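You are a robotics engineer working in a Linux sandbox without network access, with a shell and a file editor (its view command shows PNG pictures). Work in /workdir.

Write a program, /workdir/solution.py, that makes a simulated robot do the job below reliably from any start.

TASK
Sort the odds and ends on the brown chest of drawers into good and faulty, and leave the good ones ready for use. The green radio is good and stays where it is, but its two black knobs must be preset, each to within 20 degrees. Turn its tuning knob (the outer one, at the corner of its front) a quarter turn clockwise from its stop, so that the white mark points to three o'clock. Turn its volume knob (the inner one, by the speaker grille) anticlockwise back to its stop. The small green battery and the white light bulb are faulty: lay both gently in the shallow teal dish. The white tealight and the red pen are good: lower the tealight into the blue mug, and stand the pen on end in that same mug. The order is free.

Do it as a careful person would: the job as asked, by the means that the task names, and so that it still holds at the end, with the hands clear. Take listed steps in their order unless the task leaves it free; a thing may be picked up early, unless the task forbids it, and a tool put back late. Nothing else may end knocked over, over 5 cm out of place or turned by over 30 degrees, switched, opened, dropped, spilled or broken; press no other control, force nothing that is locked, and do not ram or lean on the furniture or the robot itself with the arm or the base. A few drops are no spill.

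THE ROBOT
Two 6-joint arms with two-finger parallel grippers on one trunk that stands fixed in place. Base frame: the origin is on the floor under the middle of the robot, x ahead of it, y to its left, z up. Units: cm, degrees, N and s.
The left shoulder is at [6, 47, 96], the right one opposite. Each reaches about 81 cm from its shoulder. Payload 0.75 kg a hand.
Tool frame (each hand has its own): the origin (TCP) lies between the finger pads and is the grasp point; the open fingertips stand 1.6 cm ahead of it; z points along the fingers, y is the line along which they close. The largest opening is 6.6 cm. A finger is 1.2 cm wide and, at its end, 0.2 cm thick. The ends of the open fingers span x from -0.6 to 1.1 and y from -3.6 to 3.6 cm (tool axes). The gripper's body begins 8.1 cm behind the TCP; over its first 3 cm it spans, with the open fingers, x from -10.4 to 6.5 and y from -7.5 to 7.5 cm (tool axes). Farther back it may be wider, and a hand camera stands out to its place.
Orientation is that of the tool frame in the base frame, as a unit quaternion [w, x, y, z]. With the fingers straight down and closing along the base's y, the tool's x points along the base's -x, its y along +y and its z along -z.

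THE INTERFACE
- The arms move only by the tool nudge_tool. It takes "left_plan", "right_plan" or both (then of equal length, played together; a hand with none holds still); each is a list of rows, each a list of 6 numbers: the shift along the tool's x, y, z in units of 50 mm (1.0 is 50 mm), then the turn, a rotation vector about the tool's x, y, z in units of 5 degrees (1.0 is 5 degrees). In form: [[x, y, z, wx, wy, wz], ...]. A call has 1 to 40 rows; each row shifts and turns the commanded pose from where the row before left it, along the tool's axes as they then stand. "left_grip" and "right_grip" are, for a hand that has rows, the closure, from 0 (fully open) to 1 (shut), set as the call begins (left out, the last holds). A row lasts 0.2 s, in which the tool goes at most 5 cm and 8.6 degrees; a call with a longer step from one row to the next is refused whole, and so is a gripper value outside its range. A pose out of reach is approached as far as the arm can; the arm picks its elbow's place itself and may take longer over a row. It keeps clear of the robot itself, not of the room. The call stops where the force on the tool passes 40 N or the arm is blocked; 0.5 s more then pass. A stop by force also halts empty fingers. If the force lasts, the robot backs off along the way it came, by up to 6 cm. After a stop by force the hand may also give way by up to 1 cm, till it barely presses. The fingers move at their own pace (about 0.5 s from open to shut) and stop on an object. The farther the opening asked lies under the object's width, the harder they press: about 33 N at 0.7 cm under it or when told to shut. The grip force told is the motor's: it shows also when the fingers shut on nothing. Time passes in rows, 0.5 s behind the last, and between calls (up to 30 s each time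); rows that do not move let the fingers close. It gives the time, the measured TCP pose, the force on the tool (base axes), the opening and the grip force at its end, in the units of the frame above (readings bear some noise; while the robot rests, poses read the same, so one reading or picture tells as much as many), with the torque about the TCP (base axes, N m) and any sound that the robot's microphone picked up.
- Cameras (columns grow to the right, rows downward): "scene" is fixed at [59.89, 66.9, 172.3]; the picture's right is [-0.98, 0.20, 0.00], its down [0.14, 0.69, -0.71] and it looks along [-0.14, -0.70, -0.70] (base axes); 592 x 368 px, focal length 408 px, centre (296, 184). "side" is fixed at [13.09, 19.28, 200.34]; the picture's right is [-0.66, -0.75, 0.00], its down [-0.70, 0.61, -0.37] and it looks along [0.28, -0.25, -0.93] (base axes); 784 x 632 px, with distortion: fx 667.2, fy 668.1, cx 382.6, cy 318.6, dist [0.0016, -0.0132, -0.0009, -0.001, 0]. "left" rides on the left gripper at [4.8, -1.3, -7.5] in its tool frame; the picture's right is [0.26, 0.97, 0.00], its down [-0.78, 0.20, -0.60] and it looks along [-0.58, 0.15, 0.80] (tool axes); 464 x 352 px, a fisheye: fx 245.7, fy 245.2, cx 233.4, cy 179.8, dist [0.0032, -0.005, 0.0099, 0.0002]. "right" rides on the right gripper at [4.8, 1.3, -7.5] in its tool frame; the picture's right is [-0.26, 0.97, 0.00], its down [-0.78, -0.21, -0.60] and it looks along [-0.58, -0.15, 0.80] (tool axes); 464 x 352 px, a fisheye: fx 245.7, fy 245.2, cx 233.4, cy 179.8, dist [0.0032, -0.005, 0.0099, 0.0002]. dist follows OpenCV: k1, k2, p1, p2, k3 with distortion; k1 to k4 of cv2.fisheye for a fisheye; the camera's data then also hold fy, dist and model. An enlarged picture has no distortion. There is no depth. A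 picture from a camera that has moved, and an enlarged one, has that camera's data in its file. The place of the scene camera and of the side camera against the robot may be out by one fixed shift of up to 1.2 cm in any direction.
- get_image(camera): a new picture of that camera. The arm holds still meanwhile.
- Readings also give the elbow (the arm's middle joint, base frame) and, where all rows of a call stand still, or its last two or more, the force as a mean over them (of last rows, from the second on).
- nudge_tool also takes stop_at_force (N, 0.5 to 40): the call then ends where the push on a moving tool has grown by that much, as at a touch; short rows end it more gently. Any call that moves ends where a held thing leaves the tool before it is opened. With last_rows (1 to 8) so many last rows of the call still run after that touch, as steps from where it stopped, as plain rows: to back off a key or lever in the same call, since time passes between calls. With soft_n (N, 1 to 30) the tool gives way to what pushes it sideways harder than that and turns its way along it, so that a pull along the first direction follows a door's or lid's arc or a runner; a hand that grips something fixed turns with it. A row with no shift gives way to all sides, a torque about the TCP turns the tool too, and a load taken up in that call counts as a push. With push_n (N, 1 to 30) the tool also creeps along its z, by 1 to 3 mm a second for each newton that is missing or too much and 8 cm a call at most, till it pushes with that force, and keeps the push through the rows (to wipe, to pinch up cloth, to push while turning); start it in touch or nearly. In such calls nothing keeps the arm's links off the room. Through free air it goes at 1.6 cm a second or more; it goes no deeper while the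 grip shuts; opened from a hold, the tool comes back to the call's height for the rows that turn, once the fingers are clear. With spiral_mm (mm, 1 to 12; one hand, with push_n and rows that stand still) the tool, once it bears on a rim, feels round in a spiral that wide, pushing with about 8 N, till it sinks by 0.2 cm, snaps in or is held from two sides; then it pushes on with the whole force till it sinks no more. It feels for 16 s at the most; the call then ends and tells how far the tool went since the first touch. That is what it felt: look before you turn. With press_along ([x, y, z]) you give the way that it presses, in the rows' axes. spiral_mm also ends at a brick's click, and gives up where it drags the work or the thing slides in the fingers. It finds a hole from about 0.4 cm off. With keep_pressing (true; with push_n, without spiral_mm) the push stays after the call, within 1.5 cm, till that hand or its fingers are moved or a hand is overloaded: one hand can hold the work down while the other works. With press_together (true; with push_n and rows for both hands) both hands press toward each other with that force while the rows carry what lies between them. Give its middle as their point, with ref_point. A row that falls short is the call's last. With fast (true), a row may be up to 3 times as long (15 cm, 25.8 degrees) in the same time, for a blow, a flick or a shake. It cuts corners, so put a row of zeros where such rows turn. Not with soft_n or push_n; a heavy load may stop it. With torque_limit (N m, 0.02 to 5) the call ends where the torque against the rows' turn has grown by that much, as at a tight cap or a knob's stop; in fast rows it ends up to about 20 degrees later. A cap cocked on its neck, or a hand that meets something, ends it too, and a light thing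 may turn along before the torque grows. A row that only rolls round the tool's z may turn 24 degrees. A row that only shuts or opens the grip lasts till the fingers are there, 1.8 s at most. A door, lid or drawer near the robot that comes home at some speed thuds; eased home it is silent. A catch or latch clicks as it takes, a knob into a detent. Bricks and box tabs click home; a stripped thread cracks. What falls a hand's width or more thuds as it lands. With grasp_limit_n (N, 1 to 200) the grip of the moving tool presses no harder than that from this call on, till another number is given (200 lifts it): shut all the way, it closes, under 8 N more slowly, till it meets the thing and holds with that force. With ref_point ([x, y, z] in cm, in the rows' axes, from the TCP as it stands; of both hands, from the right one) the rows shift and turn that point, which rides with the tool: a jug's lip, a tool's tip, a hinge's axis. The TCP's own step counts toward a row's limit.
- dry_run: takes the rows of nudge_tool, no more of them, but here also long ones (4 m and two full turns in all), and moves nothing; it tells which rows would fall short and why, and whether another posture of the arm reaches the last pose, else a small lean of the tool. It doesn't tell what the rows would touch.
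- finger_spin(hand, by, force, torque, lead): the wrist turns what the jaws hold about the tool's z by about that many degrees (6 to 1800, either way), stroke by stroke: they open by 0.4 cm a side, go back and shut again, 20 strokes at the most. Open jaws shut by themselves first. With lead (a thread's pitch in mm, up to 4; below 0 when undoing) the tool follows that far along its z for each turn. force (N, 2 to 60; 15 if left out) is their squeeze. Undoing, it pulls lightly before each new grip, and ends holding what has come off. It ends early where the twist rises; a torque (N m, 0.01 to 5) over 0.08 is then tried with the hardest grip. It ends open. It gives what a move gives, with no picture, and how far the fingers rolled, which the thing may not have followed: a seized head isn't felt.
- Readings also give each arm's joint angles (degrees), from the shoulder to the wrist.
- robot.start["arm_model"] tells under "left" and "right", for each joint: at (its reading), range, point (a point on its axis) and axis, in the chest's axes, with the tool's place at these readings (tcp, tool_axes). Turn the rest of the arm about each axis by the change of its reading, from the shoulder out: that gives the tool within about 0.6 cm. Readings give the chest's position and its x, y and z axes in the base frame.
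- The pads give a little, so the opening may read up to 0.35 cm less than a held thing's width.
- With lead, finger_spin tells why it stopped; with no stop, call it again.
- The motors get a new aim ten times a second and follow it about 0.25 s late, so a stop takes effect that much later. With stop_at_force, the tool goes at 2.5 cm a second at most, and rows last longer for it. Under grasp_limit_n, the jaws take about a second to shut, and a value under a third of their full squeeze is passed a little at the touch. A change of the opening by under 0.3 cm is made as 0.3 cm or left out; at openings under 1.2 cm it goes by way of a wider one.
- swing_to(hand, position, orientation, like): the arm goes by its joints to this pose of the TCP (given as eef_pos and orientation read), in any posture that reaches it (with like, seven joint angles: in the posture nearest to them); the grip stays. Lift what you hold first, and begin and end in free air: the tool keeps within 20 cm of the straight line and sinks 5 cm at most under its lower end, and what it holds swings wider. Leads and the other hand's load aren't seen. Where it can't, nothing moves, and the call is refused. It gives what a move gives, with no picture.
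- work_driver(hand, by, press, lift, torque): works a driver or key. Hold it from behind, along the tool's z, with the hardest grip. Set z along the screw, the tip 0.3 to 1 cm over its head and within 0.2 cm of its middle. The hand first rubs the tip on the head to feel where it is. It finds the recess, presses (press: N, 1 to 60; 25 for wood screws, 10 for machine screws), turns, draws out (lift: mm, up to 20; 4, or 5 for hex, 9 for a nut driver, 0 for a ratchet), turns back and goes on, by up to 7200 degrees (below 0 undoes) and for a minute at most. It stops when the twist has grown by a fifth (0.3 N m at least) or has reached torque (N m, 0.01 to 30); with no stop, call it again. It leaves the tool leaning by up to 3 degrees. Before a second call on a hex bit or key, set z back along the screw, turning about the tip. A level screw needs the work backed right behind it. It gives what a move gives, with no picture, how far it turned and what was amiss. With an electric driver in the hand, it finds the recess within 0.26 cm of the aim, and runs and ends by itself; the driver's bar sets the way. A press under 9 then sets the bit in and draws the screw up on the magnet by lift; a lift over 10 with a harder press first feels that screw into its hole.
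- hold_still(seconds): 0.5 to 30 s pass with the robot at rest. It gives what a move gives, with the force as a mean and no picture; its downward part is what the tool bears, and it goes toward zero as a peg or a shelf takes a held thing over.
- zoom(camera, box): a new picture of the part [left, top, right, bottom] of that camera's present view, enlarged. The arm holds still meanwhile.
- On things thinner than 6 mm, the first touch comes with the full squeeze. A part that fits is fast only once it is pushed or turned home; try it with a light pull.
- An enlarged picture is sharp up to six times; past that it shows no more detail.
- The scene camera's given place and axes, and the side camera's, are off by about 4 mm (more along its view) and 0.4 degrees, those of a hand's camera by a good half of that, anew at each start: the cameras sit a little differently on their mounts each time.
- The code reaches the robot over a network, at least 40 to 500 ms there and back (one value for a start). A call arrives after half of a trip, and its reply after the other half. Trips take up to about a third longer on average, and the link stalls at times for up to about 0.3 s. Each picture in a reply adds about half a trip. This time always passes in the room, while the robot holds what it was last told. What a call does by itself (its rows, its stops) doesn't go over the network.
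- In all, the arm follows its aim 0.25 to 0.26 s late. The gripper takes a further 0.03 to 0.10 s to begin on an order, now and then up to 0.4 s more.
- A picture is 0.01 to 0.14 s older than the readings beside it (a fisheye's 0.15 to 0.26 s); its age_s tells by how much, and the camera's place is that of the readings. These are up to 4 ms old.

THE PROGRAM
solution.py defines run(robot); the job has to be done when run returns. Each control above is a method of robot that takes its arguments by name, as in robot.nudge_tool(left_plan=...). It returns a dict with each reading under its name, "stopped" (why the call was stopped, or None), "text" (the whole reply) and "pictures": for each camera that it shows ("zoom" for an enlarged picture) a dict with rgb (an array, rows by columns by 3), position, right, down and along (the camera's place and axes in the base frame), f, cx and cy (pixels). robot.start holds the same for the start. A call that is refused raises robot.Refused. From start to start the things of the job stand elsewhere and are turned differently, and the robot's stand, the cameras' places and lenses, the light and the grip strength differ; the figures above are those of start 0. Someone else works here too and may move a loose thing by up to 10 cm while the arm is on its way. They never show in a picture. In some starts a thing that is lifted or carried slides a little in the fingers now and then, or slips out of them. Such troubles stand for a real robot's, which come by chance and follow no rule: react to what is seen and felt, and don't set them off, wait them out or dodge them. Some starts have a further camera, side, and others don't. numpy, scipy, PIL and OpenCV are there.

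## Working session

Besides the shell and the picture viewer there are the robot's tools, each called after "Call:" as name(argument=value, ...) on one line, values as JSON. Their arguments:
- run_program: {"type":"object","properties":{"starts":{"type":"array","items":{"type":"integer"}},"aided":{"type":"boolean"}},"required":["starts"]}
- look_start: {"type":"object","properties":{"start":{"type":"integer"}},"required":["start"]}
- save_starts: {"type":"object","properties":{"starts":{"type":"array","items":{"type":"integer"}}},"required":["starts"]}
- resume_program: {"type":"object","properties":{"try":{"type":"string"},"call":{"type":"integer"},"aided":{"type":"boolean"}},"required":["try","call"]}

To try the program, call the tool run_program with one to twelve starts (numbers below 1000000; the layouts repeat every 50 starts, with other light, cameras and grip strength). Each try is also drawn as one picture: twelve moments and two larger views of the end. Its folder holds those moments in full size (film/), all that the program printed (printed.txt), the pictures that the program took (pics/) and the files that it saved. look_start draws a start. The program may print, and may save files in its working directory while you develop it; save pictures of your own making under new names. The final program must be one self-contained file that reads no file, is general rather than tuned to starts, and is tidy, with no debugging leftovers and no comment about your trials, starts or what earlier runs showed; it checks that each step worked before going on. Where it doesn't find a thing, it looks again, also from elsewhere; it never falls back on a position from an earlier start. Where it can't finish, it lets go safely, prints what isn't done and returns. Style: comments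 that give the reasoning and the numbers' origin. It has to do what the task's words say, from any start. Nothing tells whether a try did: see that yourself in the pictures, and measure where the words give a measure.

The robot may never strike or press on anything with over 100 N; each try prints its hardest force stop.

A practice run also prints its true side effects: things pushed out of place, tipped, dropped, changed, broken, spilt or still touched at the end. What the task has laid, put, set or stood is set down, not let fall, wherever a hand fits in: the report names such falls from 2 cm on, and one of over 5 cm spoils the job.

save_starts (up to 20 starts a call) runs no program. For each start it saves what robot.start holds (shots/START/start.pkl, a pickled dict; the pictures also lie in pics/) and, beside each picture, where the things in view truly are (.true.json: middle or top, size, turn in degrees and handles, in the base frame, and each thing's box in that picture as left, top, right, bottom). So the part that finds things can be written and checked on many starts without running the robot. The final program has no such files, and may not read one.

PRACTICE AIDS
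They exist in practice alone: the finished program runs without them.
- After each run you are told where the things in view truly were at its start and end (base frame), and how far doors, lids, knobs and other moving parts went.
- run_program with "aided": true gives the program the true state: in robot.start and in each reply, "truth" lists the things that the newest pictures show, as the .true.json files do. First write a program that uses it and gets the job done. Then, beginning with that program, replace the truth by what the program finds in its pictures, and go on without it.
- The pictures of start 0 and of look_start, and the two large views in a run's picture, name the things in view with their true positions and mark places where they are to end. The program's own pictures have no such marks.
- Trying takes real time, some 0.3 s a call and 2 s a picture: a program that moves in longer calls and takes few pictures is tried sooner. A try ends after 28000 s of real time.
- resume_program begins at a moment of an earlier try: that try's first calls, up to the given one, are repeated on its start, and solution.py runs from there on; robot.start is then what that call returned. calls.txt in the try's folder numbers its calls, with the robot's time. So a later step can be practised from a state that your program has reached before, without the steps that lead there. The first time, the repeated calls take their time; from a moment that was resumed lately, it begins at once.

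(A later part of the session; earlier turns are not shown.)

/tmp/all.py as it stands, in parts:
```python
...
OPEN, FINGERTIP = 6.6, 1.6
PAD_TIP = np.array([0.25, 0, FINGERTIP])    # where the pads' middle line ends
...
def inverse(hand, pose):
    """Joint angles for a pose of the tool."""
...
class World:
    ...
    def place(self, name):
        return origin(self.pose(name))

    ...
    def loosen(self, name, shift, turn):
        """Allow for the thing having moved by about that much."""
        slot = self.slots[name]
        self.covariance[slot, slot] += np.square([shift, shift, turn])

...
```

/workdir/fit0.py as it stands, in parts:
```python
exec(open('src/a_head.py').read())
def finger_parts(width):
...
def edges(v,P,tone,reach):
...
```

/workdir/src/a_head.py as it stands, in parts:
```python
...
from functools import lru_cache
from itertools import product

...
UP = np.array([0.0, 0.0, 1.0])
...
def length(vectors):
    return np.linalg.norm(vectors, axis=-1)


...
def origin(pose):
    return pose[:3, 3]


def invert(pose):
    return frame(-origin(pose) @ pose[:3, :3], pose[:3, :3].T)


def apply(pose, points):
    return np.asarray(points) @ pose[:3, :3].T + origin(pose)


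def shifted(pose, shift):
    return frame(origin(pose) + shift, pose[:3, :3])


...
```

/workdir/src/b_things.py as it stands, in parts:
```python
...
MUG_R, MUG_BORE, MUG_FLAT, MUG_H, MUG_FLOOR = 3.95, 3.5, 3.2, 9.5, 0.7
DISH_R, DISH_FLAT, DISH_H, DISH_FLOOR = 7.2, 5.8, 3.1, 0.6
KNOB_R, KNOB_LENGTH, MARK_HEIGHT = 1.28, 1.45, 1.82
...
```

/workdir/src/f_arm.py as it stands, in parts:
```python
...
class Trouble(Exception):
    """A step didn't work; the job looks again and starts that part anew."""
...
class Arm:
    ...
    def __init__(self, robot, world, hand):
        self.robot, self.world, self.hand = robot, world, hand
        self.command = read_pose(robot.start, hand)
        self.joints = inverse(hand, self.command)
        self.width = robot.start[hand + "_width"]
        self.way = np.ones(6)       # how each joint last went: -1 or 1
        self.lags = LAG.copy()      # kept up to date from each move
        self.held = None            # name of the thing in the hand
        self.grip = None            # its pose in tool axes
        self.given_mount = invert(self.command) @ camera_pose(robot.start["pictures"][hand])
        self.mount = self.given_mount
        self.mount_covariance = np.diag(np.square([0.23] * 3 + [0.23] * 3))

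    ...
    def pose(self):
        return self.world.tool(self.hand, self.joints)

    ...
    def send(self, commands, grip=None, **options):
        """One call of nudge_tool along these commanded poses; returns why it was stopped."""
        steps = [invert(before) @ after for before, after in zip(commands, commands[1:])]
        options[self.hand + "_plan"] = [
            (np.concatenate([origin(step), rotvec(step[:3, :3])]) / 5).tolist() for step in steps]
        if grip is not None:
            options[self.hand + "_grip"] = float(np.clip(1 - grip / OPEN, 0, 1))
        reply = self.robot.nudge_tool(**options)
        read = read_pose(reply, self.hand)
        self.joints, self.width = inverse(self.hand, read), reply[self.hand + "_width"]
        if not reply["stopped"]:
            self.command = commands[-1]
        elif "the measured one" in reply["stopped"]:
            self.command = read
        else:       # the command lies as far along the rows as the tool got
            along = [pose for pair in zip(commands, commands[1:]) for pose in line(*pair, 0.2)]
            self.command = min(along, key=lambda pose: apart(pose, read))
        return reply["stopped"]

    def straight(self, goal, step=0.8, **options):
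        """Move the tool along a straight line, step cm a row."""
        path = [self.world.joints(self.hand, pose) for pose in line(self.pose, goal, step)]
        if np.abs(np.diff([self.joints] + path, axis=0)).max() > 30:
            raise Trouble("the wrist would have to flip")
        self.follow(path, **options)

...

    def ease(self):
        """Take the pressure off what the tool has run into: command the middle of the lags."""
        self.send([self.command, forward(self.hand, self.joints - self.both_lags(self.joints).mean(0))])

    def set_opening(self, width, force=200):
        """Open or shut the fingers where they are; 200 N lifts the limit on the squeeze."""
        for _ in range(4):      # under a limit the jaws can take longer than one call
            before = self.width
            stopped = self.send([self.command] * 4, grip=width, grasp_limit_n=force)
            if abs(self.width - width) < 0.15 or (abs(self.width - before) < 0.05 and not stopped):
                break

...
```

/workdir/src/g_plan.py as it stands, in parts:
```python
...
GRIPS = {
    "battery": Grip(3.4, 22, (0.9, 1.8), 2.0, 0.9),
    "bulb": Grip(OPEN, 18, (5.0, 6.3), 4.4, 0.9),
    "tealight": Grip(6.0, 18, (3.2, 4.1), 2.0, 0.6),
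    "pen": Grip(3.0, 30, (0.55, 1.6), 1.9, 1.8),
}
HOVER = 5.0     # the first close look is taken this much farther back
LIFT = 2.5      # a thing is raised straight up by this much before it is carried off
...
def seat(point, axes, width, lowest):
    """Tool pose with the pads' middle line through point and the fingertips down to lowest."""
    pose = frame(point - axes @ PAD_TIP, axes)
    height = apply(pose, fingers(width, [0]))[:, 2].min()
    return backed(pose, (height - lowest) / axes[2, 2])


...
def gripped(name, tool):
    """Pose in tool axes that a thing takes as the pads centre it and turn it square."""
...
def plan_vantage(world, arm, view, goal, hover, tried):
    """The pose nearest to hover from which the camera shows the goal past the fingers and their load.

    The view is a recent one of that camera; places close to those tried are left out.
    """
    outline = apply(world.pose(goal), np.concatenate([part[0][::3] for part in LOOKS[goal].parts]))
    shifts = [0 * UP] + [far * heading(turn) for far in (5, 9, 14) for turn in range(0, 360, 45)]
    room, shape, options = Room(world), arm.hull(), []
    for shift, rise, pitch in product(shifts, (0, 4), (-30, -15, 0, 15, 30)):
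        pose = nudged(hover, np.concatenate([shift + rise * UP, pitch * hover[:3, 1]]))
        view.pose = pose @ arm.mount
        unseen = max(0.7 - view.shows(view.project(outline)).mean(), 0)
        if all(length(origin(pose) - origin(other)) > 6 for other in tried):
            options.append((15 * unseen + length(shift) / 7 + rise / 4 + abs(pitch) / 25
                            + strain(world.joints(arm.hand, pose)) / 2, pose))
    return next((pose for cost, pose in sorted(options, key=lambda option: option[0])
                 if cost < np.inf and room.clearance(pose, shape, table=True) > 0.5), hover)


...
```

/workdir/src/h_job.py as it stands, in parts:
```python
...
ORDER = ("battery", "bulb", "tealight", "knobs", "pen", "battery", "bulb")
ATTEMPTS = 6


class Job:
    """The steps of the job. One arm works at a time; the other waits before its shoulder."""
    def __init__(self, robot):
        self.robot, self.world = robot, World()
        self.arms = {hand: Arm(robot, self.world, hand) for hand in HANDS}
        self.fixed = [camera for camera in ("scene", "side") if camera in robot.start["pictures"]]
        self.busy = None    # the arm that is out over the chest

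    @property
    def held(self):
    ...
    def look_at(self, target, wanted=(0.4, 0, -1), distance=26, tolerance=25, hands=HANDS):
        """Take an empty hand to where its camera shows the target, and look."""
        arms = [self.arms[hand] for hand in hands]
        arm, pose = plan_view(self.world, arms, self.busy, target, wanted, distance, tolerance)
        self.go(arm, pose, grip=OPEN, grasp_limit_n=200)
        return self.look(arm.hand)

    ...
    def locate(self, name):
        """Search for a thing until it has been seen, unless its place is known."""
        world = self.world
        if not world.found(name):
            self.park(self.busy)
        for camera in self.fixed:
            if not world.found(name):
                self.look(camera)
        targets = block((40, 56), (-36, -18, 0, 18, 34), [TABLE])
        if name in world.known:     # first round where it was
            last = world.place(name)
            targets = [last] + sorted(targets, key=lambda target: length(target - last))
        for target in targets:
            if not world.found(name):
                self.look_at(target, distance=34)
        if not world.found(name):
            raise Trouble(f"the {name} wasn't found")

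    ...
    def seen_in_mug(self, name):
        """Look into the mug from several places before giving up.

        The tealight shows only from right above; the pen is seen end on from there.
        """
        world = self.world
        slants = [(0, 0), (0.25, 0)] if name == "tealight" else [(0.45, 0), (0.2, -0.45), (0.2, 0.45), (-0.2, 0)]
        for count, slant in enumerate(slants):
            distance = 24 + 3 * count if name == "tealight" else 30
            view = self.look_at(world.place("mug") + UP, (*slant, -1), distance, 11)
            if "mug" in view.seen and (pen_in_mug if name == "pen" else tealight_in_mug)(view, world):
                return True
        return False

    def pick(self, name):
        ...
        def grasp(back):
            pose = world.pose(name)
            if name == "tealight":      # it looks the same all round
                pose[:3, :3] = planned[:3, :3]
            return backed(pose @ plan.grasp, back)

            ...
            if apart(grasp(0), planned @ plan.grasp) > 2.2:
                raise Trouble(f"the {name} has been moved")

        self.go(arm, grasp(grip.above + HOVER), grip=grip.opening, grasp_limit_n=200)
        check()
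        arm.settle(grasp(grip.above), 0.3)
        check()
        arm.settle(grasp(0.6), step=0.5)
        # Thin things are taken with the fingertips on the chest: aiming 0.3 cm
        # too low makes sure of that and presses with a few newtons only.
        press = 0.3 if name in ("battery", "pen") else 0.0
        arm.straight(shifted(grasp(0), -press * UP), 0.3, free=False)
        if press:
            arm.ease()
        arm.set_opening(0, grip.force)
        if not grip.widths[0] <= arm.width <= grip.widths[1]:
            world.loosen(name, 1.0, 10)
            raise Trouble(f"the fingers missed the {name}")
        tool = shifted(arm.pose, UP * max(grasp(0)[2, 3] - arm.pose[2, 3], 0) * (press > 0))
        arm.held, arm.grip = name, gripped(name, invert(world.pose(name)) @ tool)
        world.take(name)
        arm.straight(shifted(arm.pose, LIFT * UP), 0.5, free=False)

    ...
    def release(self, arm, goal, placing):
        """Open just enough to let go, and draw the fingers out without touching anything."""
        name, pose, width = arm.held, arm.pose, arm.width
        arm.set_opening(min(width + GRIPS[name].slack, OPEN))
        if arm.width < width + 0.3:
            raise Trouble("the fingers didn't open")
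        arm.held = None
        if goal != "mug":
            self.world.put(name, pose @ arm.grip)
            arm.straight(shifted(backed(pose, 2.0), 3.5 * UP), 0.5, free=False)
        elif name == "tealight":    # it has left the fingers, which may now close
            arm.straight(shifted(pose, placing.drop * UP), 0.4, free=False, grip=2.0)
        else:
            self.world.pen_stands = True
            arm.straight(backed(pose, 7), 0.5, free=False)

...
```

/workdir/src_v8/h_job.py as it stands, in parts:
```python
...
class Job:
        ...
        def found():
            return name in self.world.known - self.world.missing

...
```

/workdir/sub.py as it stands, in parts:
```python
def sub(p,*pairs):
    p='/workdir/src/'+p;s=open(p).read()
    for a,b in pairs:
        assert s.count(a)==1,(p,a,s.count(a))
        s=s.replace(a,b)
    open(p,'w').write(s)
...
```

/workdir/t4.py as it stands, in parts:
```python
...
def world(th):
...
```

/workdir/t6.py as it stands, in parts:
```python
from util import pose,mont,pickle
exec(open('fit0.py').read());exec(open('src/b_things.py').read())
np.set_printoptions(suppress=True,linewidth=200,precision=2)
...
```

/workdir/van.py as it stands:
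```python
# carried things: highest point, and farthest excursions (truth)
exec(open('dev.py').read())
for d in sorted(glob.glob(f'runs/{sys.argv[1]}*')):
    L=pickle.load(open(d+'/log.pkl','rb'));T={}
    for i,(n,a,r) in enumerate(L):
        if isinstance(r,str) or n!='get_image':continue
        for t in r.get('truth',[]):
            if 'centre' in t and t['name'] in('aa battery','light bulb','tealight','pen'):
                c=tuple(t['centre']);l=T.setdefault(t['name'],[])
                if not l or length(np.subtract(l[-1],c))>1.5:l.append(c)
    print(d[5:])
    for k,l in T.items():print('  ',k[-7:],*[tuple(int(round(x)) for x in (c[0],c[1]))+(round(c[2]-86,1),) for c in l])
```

```bash
cd /workdir; cp -r src src_v9; cat sub.py; python3 - <<'E'
from sub import *
sub('src/h_job.py',
("""        # Thin things are taken with the fingertips on the chest: aiming 0.3 cm
        # too low makes sure of that and presses with a few newtons only.
        press = 0.3 if name in ("battery", "pen") else 0.0
        arm.straight(shifted(grasp(0), -press * UP), 0.3, free=False)
        if press:
            arm.ease()
        arm.set_opening(0, grip.force)
        if not grip.widths[0] <= arm.width <= grip.widths[1]:
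            world.loosen(name, 1.0, 10)
            raise Trouble(f"the fingers missed the {name}")
        tool = shifted(arm.pose, UP * max(grasp(0)[2, 3] - arm.pose[2, 3], 0) * (press > 0))
        arm.held, arm.grip = name, gripped(name, invert(world.pose(name)) @ tool)
""","""        if name in THIN:
            # A rolled hand's lower fingertip rises as it closes, so it goes down a second time.
            arm.touch_down(grasp(0))
            arm.set_opening(grip.widths[1])
            rise = (grip.opening - arm.width) / 2 * abs(arm.pose[2, 1])
            arm.touch_down(shifted(arm.pose, -rise * UP))
            tool = seat(apply(arm.pose, PAD_TIP), arm.pose[:3, :3], arm.width, world.place(name)[2])
        else:
            arm.straight(grasp(0), 0.3, free=False)
            tool = arm.pose
        arm.set_opening(0, grip.force)
        if not grip.widths[0] <= arm.width <= grip.widths[1]:
            world.loosen(name, 1.0, 10)
            raise Trouble(f"the fingers missed the {name}")
        arm.held, arm.grip = name, gripped(name, invert(world.pose(name)) @ tool)
"""),
("""        name, pose, width = arm.held, arm.pose, arm.width
        arm.set_opening(min(width + GRIPS[name].slack, OPEN))
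        if arm.width < width + 0.3:
""","""        name, pose, width = arm.held, arm.pose, arm.width
        arm.set_opening(min(width + GRIPS[name].slack, OPEN))
        if arm.width < width + 0.15 or arm.squeeze > 8:
"""),
("""        for target in targets:
            if not world.found(name):
                self.look_at(target, distance=34)
""","""        slant = next(self.slants)       # each search looks from another side
        for target in targets:
            if not world.found(name):
                self.look_at(target, (*slant, -1), 34)
"""),
("""        self.busy = None    # the arm that is out over the chest
""","""        self.busy = None    # the arm that is out over the chest
        self.slants = cycle(SLANTS)
"""),
("""        slants = [(0, 0), (0.25, 0)] if name == "tealight" else [(0.45, 0), (0.2, -0.45), (0.2, 0.45), (-0.2, 0)]
        for count, slant in enumerate(slants):
""","""        for count, slant in enumerate([(0, 0), (0.25, 0)] if name == "tealight" else SLANTS):
"""),
("""ATTEMPTS = 6
""","""ATTEMPTS = 6
# Lines of sight, as cm ahead and to the left for each cm down.
SLANTS = ((0.45, 0), (0.2, -0.45), (0.2, 0.45), (-0.2, 0))
"""),
)
sub('src/a_head.py',("from itertools import product","from itertools import cycle, product"))
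sub('src/b_things.py',("DISH_R, DISH_FLAT, DISH_H, DISH_FLOOR = 7.2, 5.8, 3.1, 0.6","DISH_R, DISH_H, DISH_FLOOR = 7.2, 3.1, 0.6"))
sub('src/f_arm.py',
('''    def ease(self):
        """Take the pressure off what the tool has run into: command the middle of the lags."""
''','''    def touch_down(self, goal):
        """Set the fingertips on what they should just meet at the goal, without leaning on it.

        Aiming 0.3 cm too low makes sure of the touch, with about 10 N. A
        command in the middle of the lags then takes that pressure off.
        """
        self.straight(shifted(goal, -0.3 * UP), 0.3, free=False)
'''),
("""        self.width = robot.start[hand + "_width"]
""","""        self.width, self.squeeze = robot.start[hand + "_width"], 0.0
"""),
("""        self.joints, self.width = inverse(self.hand, read), reply[self.hand + "_width"]
""","""        self.joints = inverse(self.hand, read)
        self.width, self.squeeze = reply[self.hand + "_width"], reply[self.hand + "_grasp_force"]
"""))
sub('src/g_plan.py',
("""HOVER = 5.0 ""","""THIN = ("battery", "pen")       # these are taken with the fingertips on the chest
HOVER = 5.0 """),
("""    The view is a recent one of that camera; places close to those tried are left out.
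    \"\"\"
""","""    The view is a recent one of that camera; places close to those tried are left
    out. In case the load slips, it should stay low and away from the chest's edges.
    \"\"\"
    middle = world.place("radio") - [10, 0, 0]
"""),
("""        if all(length(origin(pose) - origin(other)) > 6 for other in tried):
            options.append((15 * unseen + length(shift) / 7 + rise / 4 + abs(pitch) / 25
""","""        outward = max(length(origin(hover) + shift - middle) - length(origin(hover) - middle), 0)
        if all(length(origin(pose) - origin(other)) > 6 for other in tried):
            options.append((15 * unseen + length(shift) / 7 + outward / 3 + rise / 2 + abs(pitch) / 25
"""))
E
grep -n "DISH_FLAT\|\.ease(" src/*; python3 - <<'E'
import pickle,glob
for d in sorted(glob.glob('/workdir/runs/0*/log.pkl')):
    L=pickle.load(open(d,'rb'))
    try:
        if 'side' not in L[0][2]['pictures']:print('no side',d)
    except Exception as e:pass
E
```

```text
def sub(p,*pairs):
    p='/workdir/src/'+p;s=open(p).read()
    for a,b in pairs:
        assert s.count(a)==1,(p,a,s.count(a))
        s=s.replace(a,b)
    open(p,'w').write(s)
def between(p,a,b,new):
    p='/workdir/src/'+p;s=open(p).read();i=s.index(a);j=s.index(b,i) if b else len(s)
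    open(p,'w').write(s[:i]+new+s[j:])
src/b_things.py:12:DISH_R, DISH_FLAT, DISH_H, DISH_FLOOR = 7.2, 5.8, 3.1, 0.6
src/h_job.py:172:            arm.ease()Traceback (most recent call last):
  File "<stdin>", line 2, in <module>
  File "/workdir/sub.py", line 2, in sub
    p='/workdir/src/'+p;s=open(p).read()
                          ~~~~^^^
FileNotFoundError: [Errno 2] No such file or directory: '/workdir/src/src/h_job.py'
```

```bash
cd /workdir; python3 - <<'E'
from sub import *
sub('h_job.py',
("""        # Thin things are taken with the fingertips on the chest: aiming 0.3 cm
        # too low makes sure of that and presses with a few newtons only.
        press = 0.3 if name in ("battery", "pen") else 0.0
        arm.straight(shifted(grasp(0), -press * UP), 0.3, free=False)
        if press:
            arm.ease()
        arm.set_opening(0, grip.force)
        if not grip.widths[0] <= arm.width <= grip.widths[1]:
            world.loosen(name, 1.0, 10)
            raise Trouble(f"the fingers missed the {name}")
        tool = shifted(arm.pose, UP * max(grasp(0)[2, 3] - arm.pose[2, 3], 0) * (press > 0))
        arm.held, arm.grip = name, gripped(name, invert(world.pose(name)) @ tool)
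""","""        if name in THIN:
            # A rolled hand's lower fingertip rises as it closes, so it goes down a second time.
            arm.touch_down(grasp(0))
            arm.set_opening(grip.widths[1])
            rise = (grip.opening - arm.width) / 2 * abs(arm.pose[2, 1])
            arm.touch_down(shifted(arm.pose, -rise * UP))
            tool = seat(apply(arm.pose, PAD_TIP), arm.pose[:3, :3], arm.width, world.place(name)[2])
        else:
            arm.straight(grasp(0), 0.3, free=False)
            tool = arm.pose
        arm.set_opening(0, grip.force)
        if not grip.widths[0] <= arm.width <= grip.widths[1]:
            world.loosen(name, 1.0, 10)
            raise Trouble(f"the fingers missed the {name}")
        arm.held, arm.grip = name, gripped(name, invert(world.pose(name)) @ tool)
"""),
("""        if arm.width < width + 0.3:
""","""        if arm.width < width + 0.15 or arm.squeeze > 8:
"""),
("""        for target in targets:
            if not world.found(name):
                self.look_at(target, distance=34)
""","""        for target in targets:
            if not world.found(name):
                self.look_at(target, (*SLANTS[self.failed_searches % len(SLANTS)], -1), 34)
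"""),
("""        if not world.found(name):
            raise Trouble(f"the {name} wasn't found")
""","""        if not world.found(name):
            self.failed_searches += 1       # the next looks from another side
            raise Trouble(f"the {name} wasn't found")
"""),
("""        self.busy = None    # the arm that is out over the chest
""","""        self.busy = None    # the arm that is out over the chest
        self.failed_searches = 0
"""),
("""        slants = [(0, 0), (0.25, 0)] if name == "tealight" else [(0.45, 0), (0.2, -0.45), (0.2, 0.45), (-0.2, 0)]
        for count, slant in enumerate(slants):
""","""        for count, slant in enumerate([(0, 0), (0.25, 0)] if name == "tealight" else SLANTS):
"""),
("""ATTEMPTS = 6
""","""ATTEMPTS = 6
# Lines of sight, as cm ahead and to the left for each cm down.
SLANTS = ((0.45, 0), (0.2, -0.45), (0.2, 0.45), (-0.2, 0))
"""),
)
sub('b_things.py',("DISH_R, DISH_FLAT, DISH_H, DISH_FLOOR = 7.2, 5.8, 3.1, 0.6","DISH_R, DISH_H, DISH_FLOOR = 7.2, 3.1, 0.6"))
sub('f_arm.py',
('''    def ease(self):
        """Take the pressure off what the tool has run into: command the middle of the lags."""
''','''    def touch_down(self, goal):
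        """Set the fingertips on what they should just meet at the goal, without leaning on it.

        Aiming 0.3 cm too low makes sure of the touch, with about 10 N. A
        command in the middle of the lags then takes that pressure off.
        """
        self.straight(shifted(goal, -0.3 * UP), 0.3, free=False)
'''),
("""        self.width = robot.start[hand + "_width"]
""","""        self.width, self.squeeze = robot.start[hand + "_width"], 0.0
"""),
("""        self.joints, self.width = inverse(self.hand, read), reply[self.hand + "_width"]
""","""        self.joints = inverse(self.hand, read)
        self.width, self.squeeze = reply[self.hand + "_width"], reply[self.hand + "_grasp_force"]
"""))
sub('g_plan.py',
("""HOVER = 5.0 ""","""THIN = ("battery", "pen")       # these are taken with the fingertips on the chest
HOVER = 5.0 """),
("""    The view is a recent one of that camera; places close to those tried are left out.
    \"\"\"
""","""    The view is a recent one of that camera; places close to those tried are left
    out. In case the load slips, it should stay low and away from the chest's edges.
    \"\"\"
    middle = world.place("radio") - [10, 0, 0]
"""),
("""        if all(length(origin(pose) - origin(other)) > 6 for other in tried):
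            options.append((15 * unseen + length(shift) / 7 + rise / 4 + abs(pitch) / 25
""","""        outward = max(length(origin(hover) + shift - middle) - length(origin(hover) - middle), 0)
        if all(length(origin(pose) - origin(other)) > 6 for other in tried):
            options.append((15 * unseen + length(shift) / 7 + outward / 3 + rise / 2 + abs(pitch) / 25
"""))
E
./mk.sh; python3 - <<'E'
import pickle,glob
n=0
for d in sorted(glob.glob('/workdir/runs/0*/log.pkl')):
    L=pickle.load(open(d,'rb'))
    try:
        n+=1
        if 'side' not in L[0][2]['pictures']:print('no side',d)
    except Exception as e:pass
print(n)
E
ls shots/*/pics/*side.png | wc -l
```

```text
1751 solution.py
53
20
```

Call:
run_program(starts=[215,265,216,314,304,309], aided=true)

```text
start 215: the program ran to its end; ended at 413 s after 202 calls; force stops 0; side effects: none; picture: runs/014_start215/film.png
truly, at the start (base frame, cm): radio tuning knob middle [53.1, -7.9, 91.6], turned to 0.0 degrees (shut 0.0, open 270.0); radio volume knob middle [53.1, -3.2, 91.6], turned to 90.0 degrees (shut 0.0, open 270.0); aa battery middle [47.7, -7.8, 86.7], turned -67.0 degrees; teal dish middle [47.8, -33.6, 87.6], turned 86.0 degrees; light bulb middle [32.6, -36.1, 88.9], turned -76.0 degrees; tealight middle [34.7, 18.3, 86.8], turned -153.0 degrees; mug middle [51.1, 27.6, 90.7], turned -111.0 degrees; pen middle [48.3, 9.4, 86.5], turned 123.0 degrees; mug top [51.7, 29.3, 86.7], turned -111.0 degrees; coaster middle [36.0, 31.0, 86.3], turned 0.0 degrees; teaspoon middle [40.0, -58.0, 80.7], turned 10.0 degrees; radio middle [58.2, 2.0, 95.6], turned -90.0 degrees
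truly, at the end (base frame, cm): radio tuning knob middle [53.1, -7.8, 91.6], turned to 90.0 degrees (shut 0.0, open 270.0); radio volume knob middle [53.1, -3.2, 91.6], turned to 0.6 degrees (shut 0.0, open 270.0); aa battery middle [48.0, -37.4, 87.3], turned -179.0 degrees; teal dish middle [47.8, -33.6, 87.6], turned 86.0 degrees; light bulb middle [48.2, -33.0, 89.5], turned 148.0 degrees; tealight middle [52.1, 28.8, 87.5], turned -151.0 degrees; mug middle [51.1, 27.6, 90.7], turned -111.0 degrees; pen middle [50.4, 29.2, 92.6], turned -138.0 degrees; mug top [51.7, 29.3, 86.7], turned -111.0 degrees; coaster middle [36.0, 31.0, 86.3], turned 0.0 degrees; teaspoon middle [40.0, -58.0, 80.7], turned 10.0 degrees
truly, parts that move: radio tuning knob turns from 0 (shut) to 270 (open) degrees: 0 at the start, 0 to 91.6 on the way, 90 at the end; radio volume knob turns from 0 (shut) to 270 (open) degrees: 90 at the start, 0.6 to 91.1 on the way, 0.6 at the end; top chest drawer slides from 0 (shut) to 333 (open) mm: 0 at the start, 0 to 0 on the way, 0 at the end; dial turns from 0 (shut) to 355 (open) degrees: 0 at the start, 0 to 0 on the way, 0 at the end
All done.
 203 calls, cpu 24

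start 265: the program ran to its end; ended at 488 s after 191 calls; force stops 0; side effects: none; picture: runs/014_start265/film.png
truly, at the start (base frame, cm): radio tuning knob middle [53.1, -7.9, 91.6], turned to 0.0 degrees (shut 0.0, open 270.0); radio volume knob middle [53.1, -3.2, 91.6], turned to 90.0 degrees (shut 0.0, open 270.0); aa battery middle [47.7, -7.8, 86.7], turned -67.0 degrees; teal dish middle [47.8, -33.6, 87.6], turned 86.0 degrees; light bulb middle [32.6, -36.1, 88.9], turned -76.0 degrees; tealight middle [34.7, 18.3, 86.8], turned -153.0 degrees; mug middle [51.1, 27.6, 90.7], turned -111.0 degrees; pen middle [48.3, 9.4, 86.5], turned 123.0 degrees; mug top [51.7, 29.3, 86.7], turned -111.0 degrees; coaster middle [36.0, 31.0, 86.3], turned 0.0 degrees; radio middle [58.2, 2.0, 95.6], turned -90.0 degrees
truly, at the end (base frame, cm): radio tuning knob middle [52.8, -7.8, 91.6], turned to 89.9 degrees (shut 0.0, open 270.0); radio volume knob middle [52.8, -3.2, 91.6], turned to 0.0 degrees (shut 0.0, open 270.0); aa battery middle [48.0, -37.4, 87.3], turned -180.0 degrees; teal dish middle [47.8, -33.6, 87.6], turned 86.0 degrees; light bulb middle [48.2, -33.1, 89.5], turned 148.0 degrees; tealight middle [50.6, 29.4, 87.5], turned -149.0 degrees; mug middle [51.1, 27.6, 90.7], turned -111.0 degrees; pen middle [54.3, 29.3, 93.7], turned 0.0 degrees; mug top [51.7, 29.3, 86.7], turned -111.0 degrees; coaster middle [36.0, 31.0, 86.3], turned 0.0 degrees; teaspoon middle [40.0, -58.0, 80.7], turned 10.0 degrees
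truly, parts that move: radio tuning knob turns from 0 (shut) to 270 (open) degrees: 0 at the start, 0 to 89.9 on the way, 89.9 at the end; radio volume knob turns from 0 (shut) to 270 (open) degrees: 90 at the start, -0 to 90.6 on the way, 0 at the end; top chest drawer slides from 0 (shut) to 333 (open) mm: 0 at the start, 0 to 0 on the way, 0 at the end; dial turns from 0 (shut) to 355 (open) degrees: 0 at the start, 0 to 0 on the way, 0 at the end; second chest drawer slides from 0 (shut) to 333 (open) mm: 0 at the start, 0 to 0 on the way, 0 at the end
All done.
 192 calls, cpu 22

start 216: the program ran to its end; ended at 494 s after 192 calls; force stops 0; side effects: none; picture: runs/014_start216/film.png
truly, at the start (base frame, cm): radio tuning knob middle [58.1, -7.9, 91.6], turned to 0.0 degrees (shut 0.0, open 270.0); radio volume knob middle [58.1, -3.2, 91.6], turned to 90.0 degrees (shut 0.0, open 270.0); aa battery middle [46.0, -9.8, 86.7], turned -26.0 degrees; teal dish middle [67.3, -27.4, 87.6], turned -76.0 degrees; light bulb middle [49.5, -36.4, 88.9], turned 21.0 degrees; tealight middle [40.3, 6.5, 86.8], turned -111.0 degrees; mug middle [63.6, 21.0, 90.7], turned -9.0 degrees; pen middle [50.9, 7.1, 86.5], turned 88.0 degrees; coaster middle [41.0, 31.0, 86.3], turned 0.0 degrees; teaspoon middle [45.0, -58.0, 80.7], turned 10.0 degrees; radio middle [63.2, 2.0, 95.6], turned -90.0 degrees
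truly, at the end (base frame, cm): radio tuning knob middle [58.2, -7.8, 91.6], turned to 90.1 degrees (shut 0.0, open 270.0); radio volume knob middle [58.2, -3.1, 91.6], turned to 0.0 degrees (shut 0.0, open 270.0); aa battery middle [68.1, -30.9, 87.3], turned 15.0 degrees; teal dish middle [67.3, -27.4, 87.6], turned -76.0 degrees; light bulb middle [66.9, -25.9, 89.5], turned 14.0 degrees; tealight middle [60.8, 20.8, 87.5], turned -83.0 degrees; mug middle [63.6, 21.0, 90.7], turned -9.0 degrees; pen middle [64.5, 21.0, 93.7], turned 5.0 degrees; coaster middle [41.0, 31.0, 86.3], turned 0.0 degrees; teaspoon middle [45.0, -58.0, 80.7], turned 10.0 degrees
truly, parts that move: radio tuning knob turns from 0 (shut) to 270 (open) degrees: 0 at the start, 0 to 91.5 on the way, 90.1 at the end; radio volume knob turns from 0 (shut) to 270 (open) degrees: 90 at the start, -0 to 90.3 on the way, 0 at the end; top chest drawer slides from 0 (shut) to 333 (open) mm: 0 at the start, 0 to 0 on the way, 0 at the end; second chest drawer slides from 0 (shut) to 333 (open) mm: 0 at the start, 0 to 0 on the way, 0 at the end; dial turns from 0 (shut) to 355 (open) degrees: 0 at the start, 0 to 0 on the way, 0 at the end
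All done.
 193 calls, cpu 27

start 314: the program ran to its end; ended at 504 s after 195 calls; force stops 0; side effects: none; picture: runs/014_start314/film.png
truly, at the start (base frame, cm): radio tuning knob middle [58.1, -12.9, 91.6], turned to 0.0 degrees (shut 0.0, open 270.0); radio volume knob middle [58.1, -8.2, 91.6], turned to 90.0 degrees (shut 0.0, open 270.0); aa battery middle [46.6, -9.7, 86.7], turned -100.0 degrees; teal dish middle [66.3, -34.5, 87.6], turned 138.0 degrees; light bulb middle [47.6, -30.8, 88.9], turned -70.0 degrees; tealight middle [35.0, 0.8, 86.8], turned 173.0 degrees; mug middle [56.4, 27.4, 90.7], turned 62.0 degrees; pen middle [40.4, 11.5, 86.5], turned 62.0 degrees; mug top [55.6, 25.8, 86.7], turned 62.0 degrees; coaster middle [41.0, 26.0, 86.3], turned 0.0 degrees; radio middle [63.2, -3.0, 95.6], turned -90.0 degrees
truly, at the end (base frame, cm): radio tuning knob middle [58.2, -12.9, 91.6], turned to 89.9 degrees (shut 0.0, open 270.0); radio volume knob middle [58.2, -8.2, 91.6], turned to 0.0 degrees (shut 0.0, open 270.0); aa battery middle [66.8, -37.3, 87.3], turned 180.0 degrees; teal dish middle [66.3, -34.3, 87.6], turned 138.0 degrees; light bulb middle [66.8, -33.5, 89.5], turned 149.0 degrees; tealight middle [56.4, 25.9, 87.5], turned 177.0 degrees; mug middle [56.4, 27.4, 90.7], turned 62.0 degrees; pen middle [53.1, 25.3, 93.7], turned 25.0 degrees; mug top [55.6, 25.8, 86.7], turned 62.0 degrees; coaster middle [41.0, 26.0, 86.3], turned 0.0 degrees; teaspoon middle [45.0, -63.0, 80.7], turned 10.0 degrees
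truly, parts that move: radio tuning knob turns from 0 (shut) to 270 (open) degrees: 0 at the start, 0 to 89.9 on the way, 89.9 at the end; radio volume knob turns from 0 (shut) to 270 (open) degrees: 90 at the start, -0 to 90.5 on the way, 0 at the end; top chest drawer slides from 0 (shut) to 333 (open) mm: 0 at the start, 0 to 0 on the way, 0 at the end; second chest drawer slides from 0 (shut) to 333 (open) mm: 0 at the start, 0 to 0 on the way, 0 at the end; dial turns from 0 (shut) to 355 (open) degrees: 0 at the start, 0 to 0 on the way, 0 at the end
All done.
 196 calls, cpu 28

start 304: the program ran to its end; ended at 567 s after 231 calls; force stops 0; side effects: none; picture: runs/014_start304/film.png
truly, at the start (base frame, cm): radio tuning knob middle [58.1, -7.9, 91.6], turned to 0.0 degrees (shut 0.0, open 270.0); radio volume knob middle [58.1, -3.2, 91.6], turned to 90.0 degrees (shut 0.0, open 270.0); aa battery middle [53.7, -12.2, 86.7], turned -144.0 degrees; teal dish middle [60.0, -28.6, 87.6], turned 104.0 degrees; light bulb middle [39.9, -32.5, 88.9], turned 163.0 degrees; tealight middle [39.6, -10.1, 86.8], turned -148.0 degrees; mug middle [58.0, 20.9, 90.7], turned -176.0 degrees; pen middle [44.9, 16.9, 86.5], turned 41.0 degrees; coaster middle [41.0, 31.0, 86.3], turned 0.0 degrees; radio middle [63.2, 2.0, 95.6], turned -90.0 degrees
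truly, at the end (base frame, cm): radio tuning knob middle [58.2, -7.8, 91.6], turned to 90.1 degrees (shut 0.0, open 270.0); radio volume knob middle [58.2, -3.1, 91.6], turned to 0.5 degrees (shut 0.0, open 270.0); aa battery middle [59.6, -31.6, 87.3], turned 165.0 degrees; teal dish middle [60.1, -28.5, 87.6], turned 104.0 degrees; light bulb middle [60.6, -28.2, 89.5], turned 133.0 degrees; tealight middle [60.3, 20.4, 87.5], turned -84.0 degrees; mug middle [58.0, 20.9, 90.7], turned -176.0 degrees; pen middle [57.8, 22.7, 93.7], turned -21.0 degrees; coaster middle [41.0, 31.0, 86.3], turned 0.0 degrees; teaspoon middle [45.0, -58.0, 80.7], turned 10.0 degrees
truly, parts that move: radio tuning knob turns from 0 (shut) to 270 (open) degrees: 0 at the start, 0 to 90.5 on the way, 90.1 at the end; radio volume knob turns from 0 (shut) to 270 (open) degrees: 90 at the start, 0.5 to 90.3 on the way, 0.5 at the end; top chest drawer slides from 0 (shut) to 333 (open) mm: 0 at the start, 0 to 0 on the way, 0 at the end; second chest drawer slides from 0 (shut) to 333 (open) mm: 0 at the start, 0 to 0 on the way, 0 at the end; dial turns from 0 (shut) to 355 (open) degrees: 0 at the start, 0 to 0 on the way, 0 at the end
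Trouble: the tealight isn't where it was.
All done.
 232 calls, cpu 35

start 309: the program ran to its end; ended at 461 s after 195 calls; force stops 0; side effects: none; picture: runs/014_start309/film.png
truly, at the start (base frame, cm): radio tuning knob middle [58.1, -7.9, 91.6], turned to 0.0 degrees (shut 0.0, open 270.0); radio volume knob middle [58.1, -3.2, 91.6], turned to 90.0 degrees (shut 0.0, open 270.0); aa battery middle [36.3, -14.4, 86.7], turned -92.0 degrees; teal dish middle [65.2, -30.0, 87.6], turned -93.0 degrees; light bulb middle [52.2, -25.3, 88.9], turned -73.0 degrees; tealight middle [34.7, -0.9, 86.8], turned 36.0 degrees; mug middle [56.5, 29.1, 90.7], turned 117.0 degrees; pen middle [37.9, 21.1, 86.5], turned 154.0 degrees; coaster middle [41.0, 31.0, 86.3], turned 0.0 degrees; radio middle [63.2, 2.0, 95.6], turned -90.0 degrees
truly, at the end (base frame, cm): radio tuning knob middle [58.1, -7.8, 91.6], turned to 89.8 degrees (shut 0.0, open 270.0); radio volume knob middle [58.1, -3.1, 91.6], turned to 0.0 degrees (shut 0.0, open 270.0); aa battery middle [66.2, -32.7, 87.3], turned -165.0 degrees; teal dish middle [65.2, -30.0, 87.6], turned -93.0 degrees; light bulb middle [65.7, -29.3, 89.5], turned 163.0 degrees; tealight middle [56.8, 27.8, 87.5], turned 24.0 degrees; mug middle [56.5, 29.1, 90.7], turned 117.0 degrees; pen middle [59.2, 25.7, 93.7], turned 137.0 degrees; mug top [57.3, 27.5, 86.7], turned 117.0 degrees; coaster middle [41.0, 31.0, 86.3], turned 0.0 degrees; teaspoon middle [45.0, -58.0, 80.7], turned 10.0 degrees
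truly, parts that move: radio tuning knob turns from 0 (shut) to 270 (open) degrees: 0 at the start, 0 to 90.3 on the way, 89.8 at the end; radio volume knob turns from 0 (shut) to 270 (open) degrees: 90 at the start, -0 to 90.4 on the way, 0 at the end; top chest drawer slides from 0 (shut) to 333 (open) mm: 0 at the start, 0 to 0 on the way, 0 at the end; second chest drawer slides from 0 (shut) to 333 (open) mm: 0 at the start, 0 to 0 on the way, 0 at the end; dial turns from 0 (shut) to 355 (open) degrees: 0 at the start, 0 to 0 on the way, 0 at the end
All done.
 196 calls, cpu 24
```

```bash
cd /workdir; python3 mv.py 014_start215 014_start304 014_start265; cat fin.py | head -20; python3 van.py 014 | grep -v "^   pen\|ealight"; grep -n "pen\|release" runs/014_start215/debug.txt
```

```text
runs/014_start215
  85-86 tealight [51.7 29.3 93.7]+[ 0.   0.  -6.1] tilt 0 hand [52. 29. 95.]
  191-192 tealight [51.7 29.3 87.5]+[ 0.4 -0.4  0. ] tilt 0 hand [49. 31. 97.]
  192-193 pen [50.2 31.3 94.1]+[-0.2 -2.1 -1.3] tilt 110 hand [49. 31. 97.]
  193-194 pen [50.  29.2 92.8]+[ 0.4  0.  -0.2] tilt 94 hand [ 45.  26. 100.]
runs/014_start304
  66-67 tealight [ 39.6 -10.1  86.8]+[-1.8 -8.7  0. ] tilt 0 hand [38. -9. 90.]
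  129-130 tealight [60.2 20.6 93.7]+[-0.1  0.  -6.2] tilt 0 hand [60. 21. 95.]
  221-222 pen [58.1 22.7 93.9]+[-0.3  0.  -0.2] tilt 96 hand [56. 23. 99.]
runs/014_start265
  27-28 aa battery [47.7 -7.8 86.7]+[0.4 0.1 0. ] tilt 39 hand [48. -9. 88.]
  87-88 tealight [51.8 29.3 94.1]+[-1.2  0.1 -6.6] tilt 0 hand [52. 29. 95.]
# end state of runs
exec(open('dev.py').read())
for d in sorted(sum([glob.glob(f'runs/{r}*') for r in sys.argv[1:]],[])):
    L=pickle.load(open(d+'/log.pkl','rb'));T={}
    for n,a,r in L:
        if isinstance(r,dict):
            for t in r.get('truth',[]):
                if 'centre' in t:T[t['name']]=t
    print(d[5:],*['%s tilt %s z %.1f;'%(n[:4],T[n].get('tilt'),T[n]['centre'][2]) for n in('pen','tealight','aa battery','light bulb') if n in T],[l.strip()[9:] for l in open(d+'/debug.txt') if l.startswith('Trou')])
014_start215
   battery (48, -8, 0.7) (48, -8, 3.1) (48, -28, 5.5) (48, -37, 1.3)
   ht bulb (33, -36, 2.9) (32, -36, 5.4) (38, -23, 7.3) (48, -33, 3.5)
014_start216
   battery (46, -10, 0.7) (46, -9, 3.4) (64, -27, 5.3) (68, -31, 1.3)
   ht bulb (50, -36, 2.9) (50, -36, 5.2) (57, -16, 6.3) (67, -26, 3.5)
014_start265
   battery (48, -8, 0.7) (48, -8, 3.2) (48, -24, 5.1) (48, -37, 1.3)
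   ht bulb (33, -36, 2.9) (32, -36, 5.2) (38, -23, 6.8) (48, -33, 3.5)
014_start304
   battery (54, -12, 0.7) (54, -12, 3.3) (56, -28, 5.3) (60, -32, 1.3)
   ht bulb (40, -32, 2.9) (40, -32, 5.2) (51, -18, 7.3) (61, -28, 3.5)
014_start309
   battery (36, -14, 0.7) (36, -14, 3.4) (63, -28, 5.1) (66, -33, 1.3)
   ht bulb (52, -25, 2.9) (52, -25, 5.3) (65, -24, 8.3) (66, -29, 3.5)
014_start314
   battery (47, -10, 0.7) (46, -10, 3.6) (64, -33, 5.2) (67, -37, 1.3)
   ht bulb (48, -31, 2.9) (48, -31, 5.3) (57, -24, 7.1) (67, -34, 3.5)
4:#38 release ['right', 'dish']
8:#58 release ['right', 'dish']
12:#86 release ['left', 'mug']
20:#164 transfer ['pen']
21:#164 pick ['pen']
23:#193 release ['left', 'mug']
24:#195 seen_in_mug ['pen']
```

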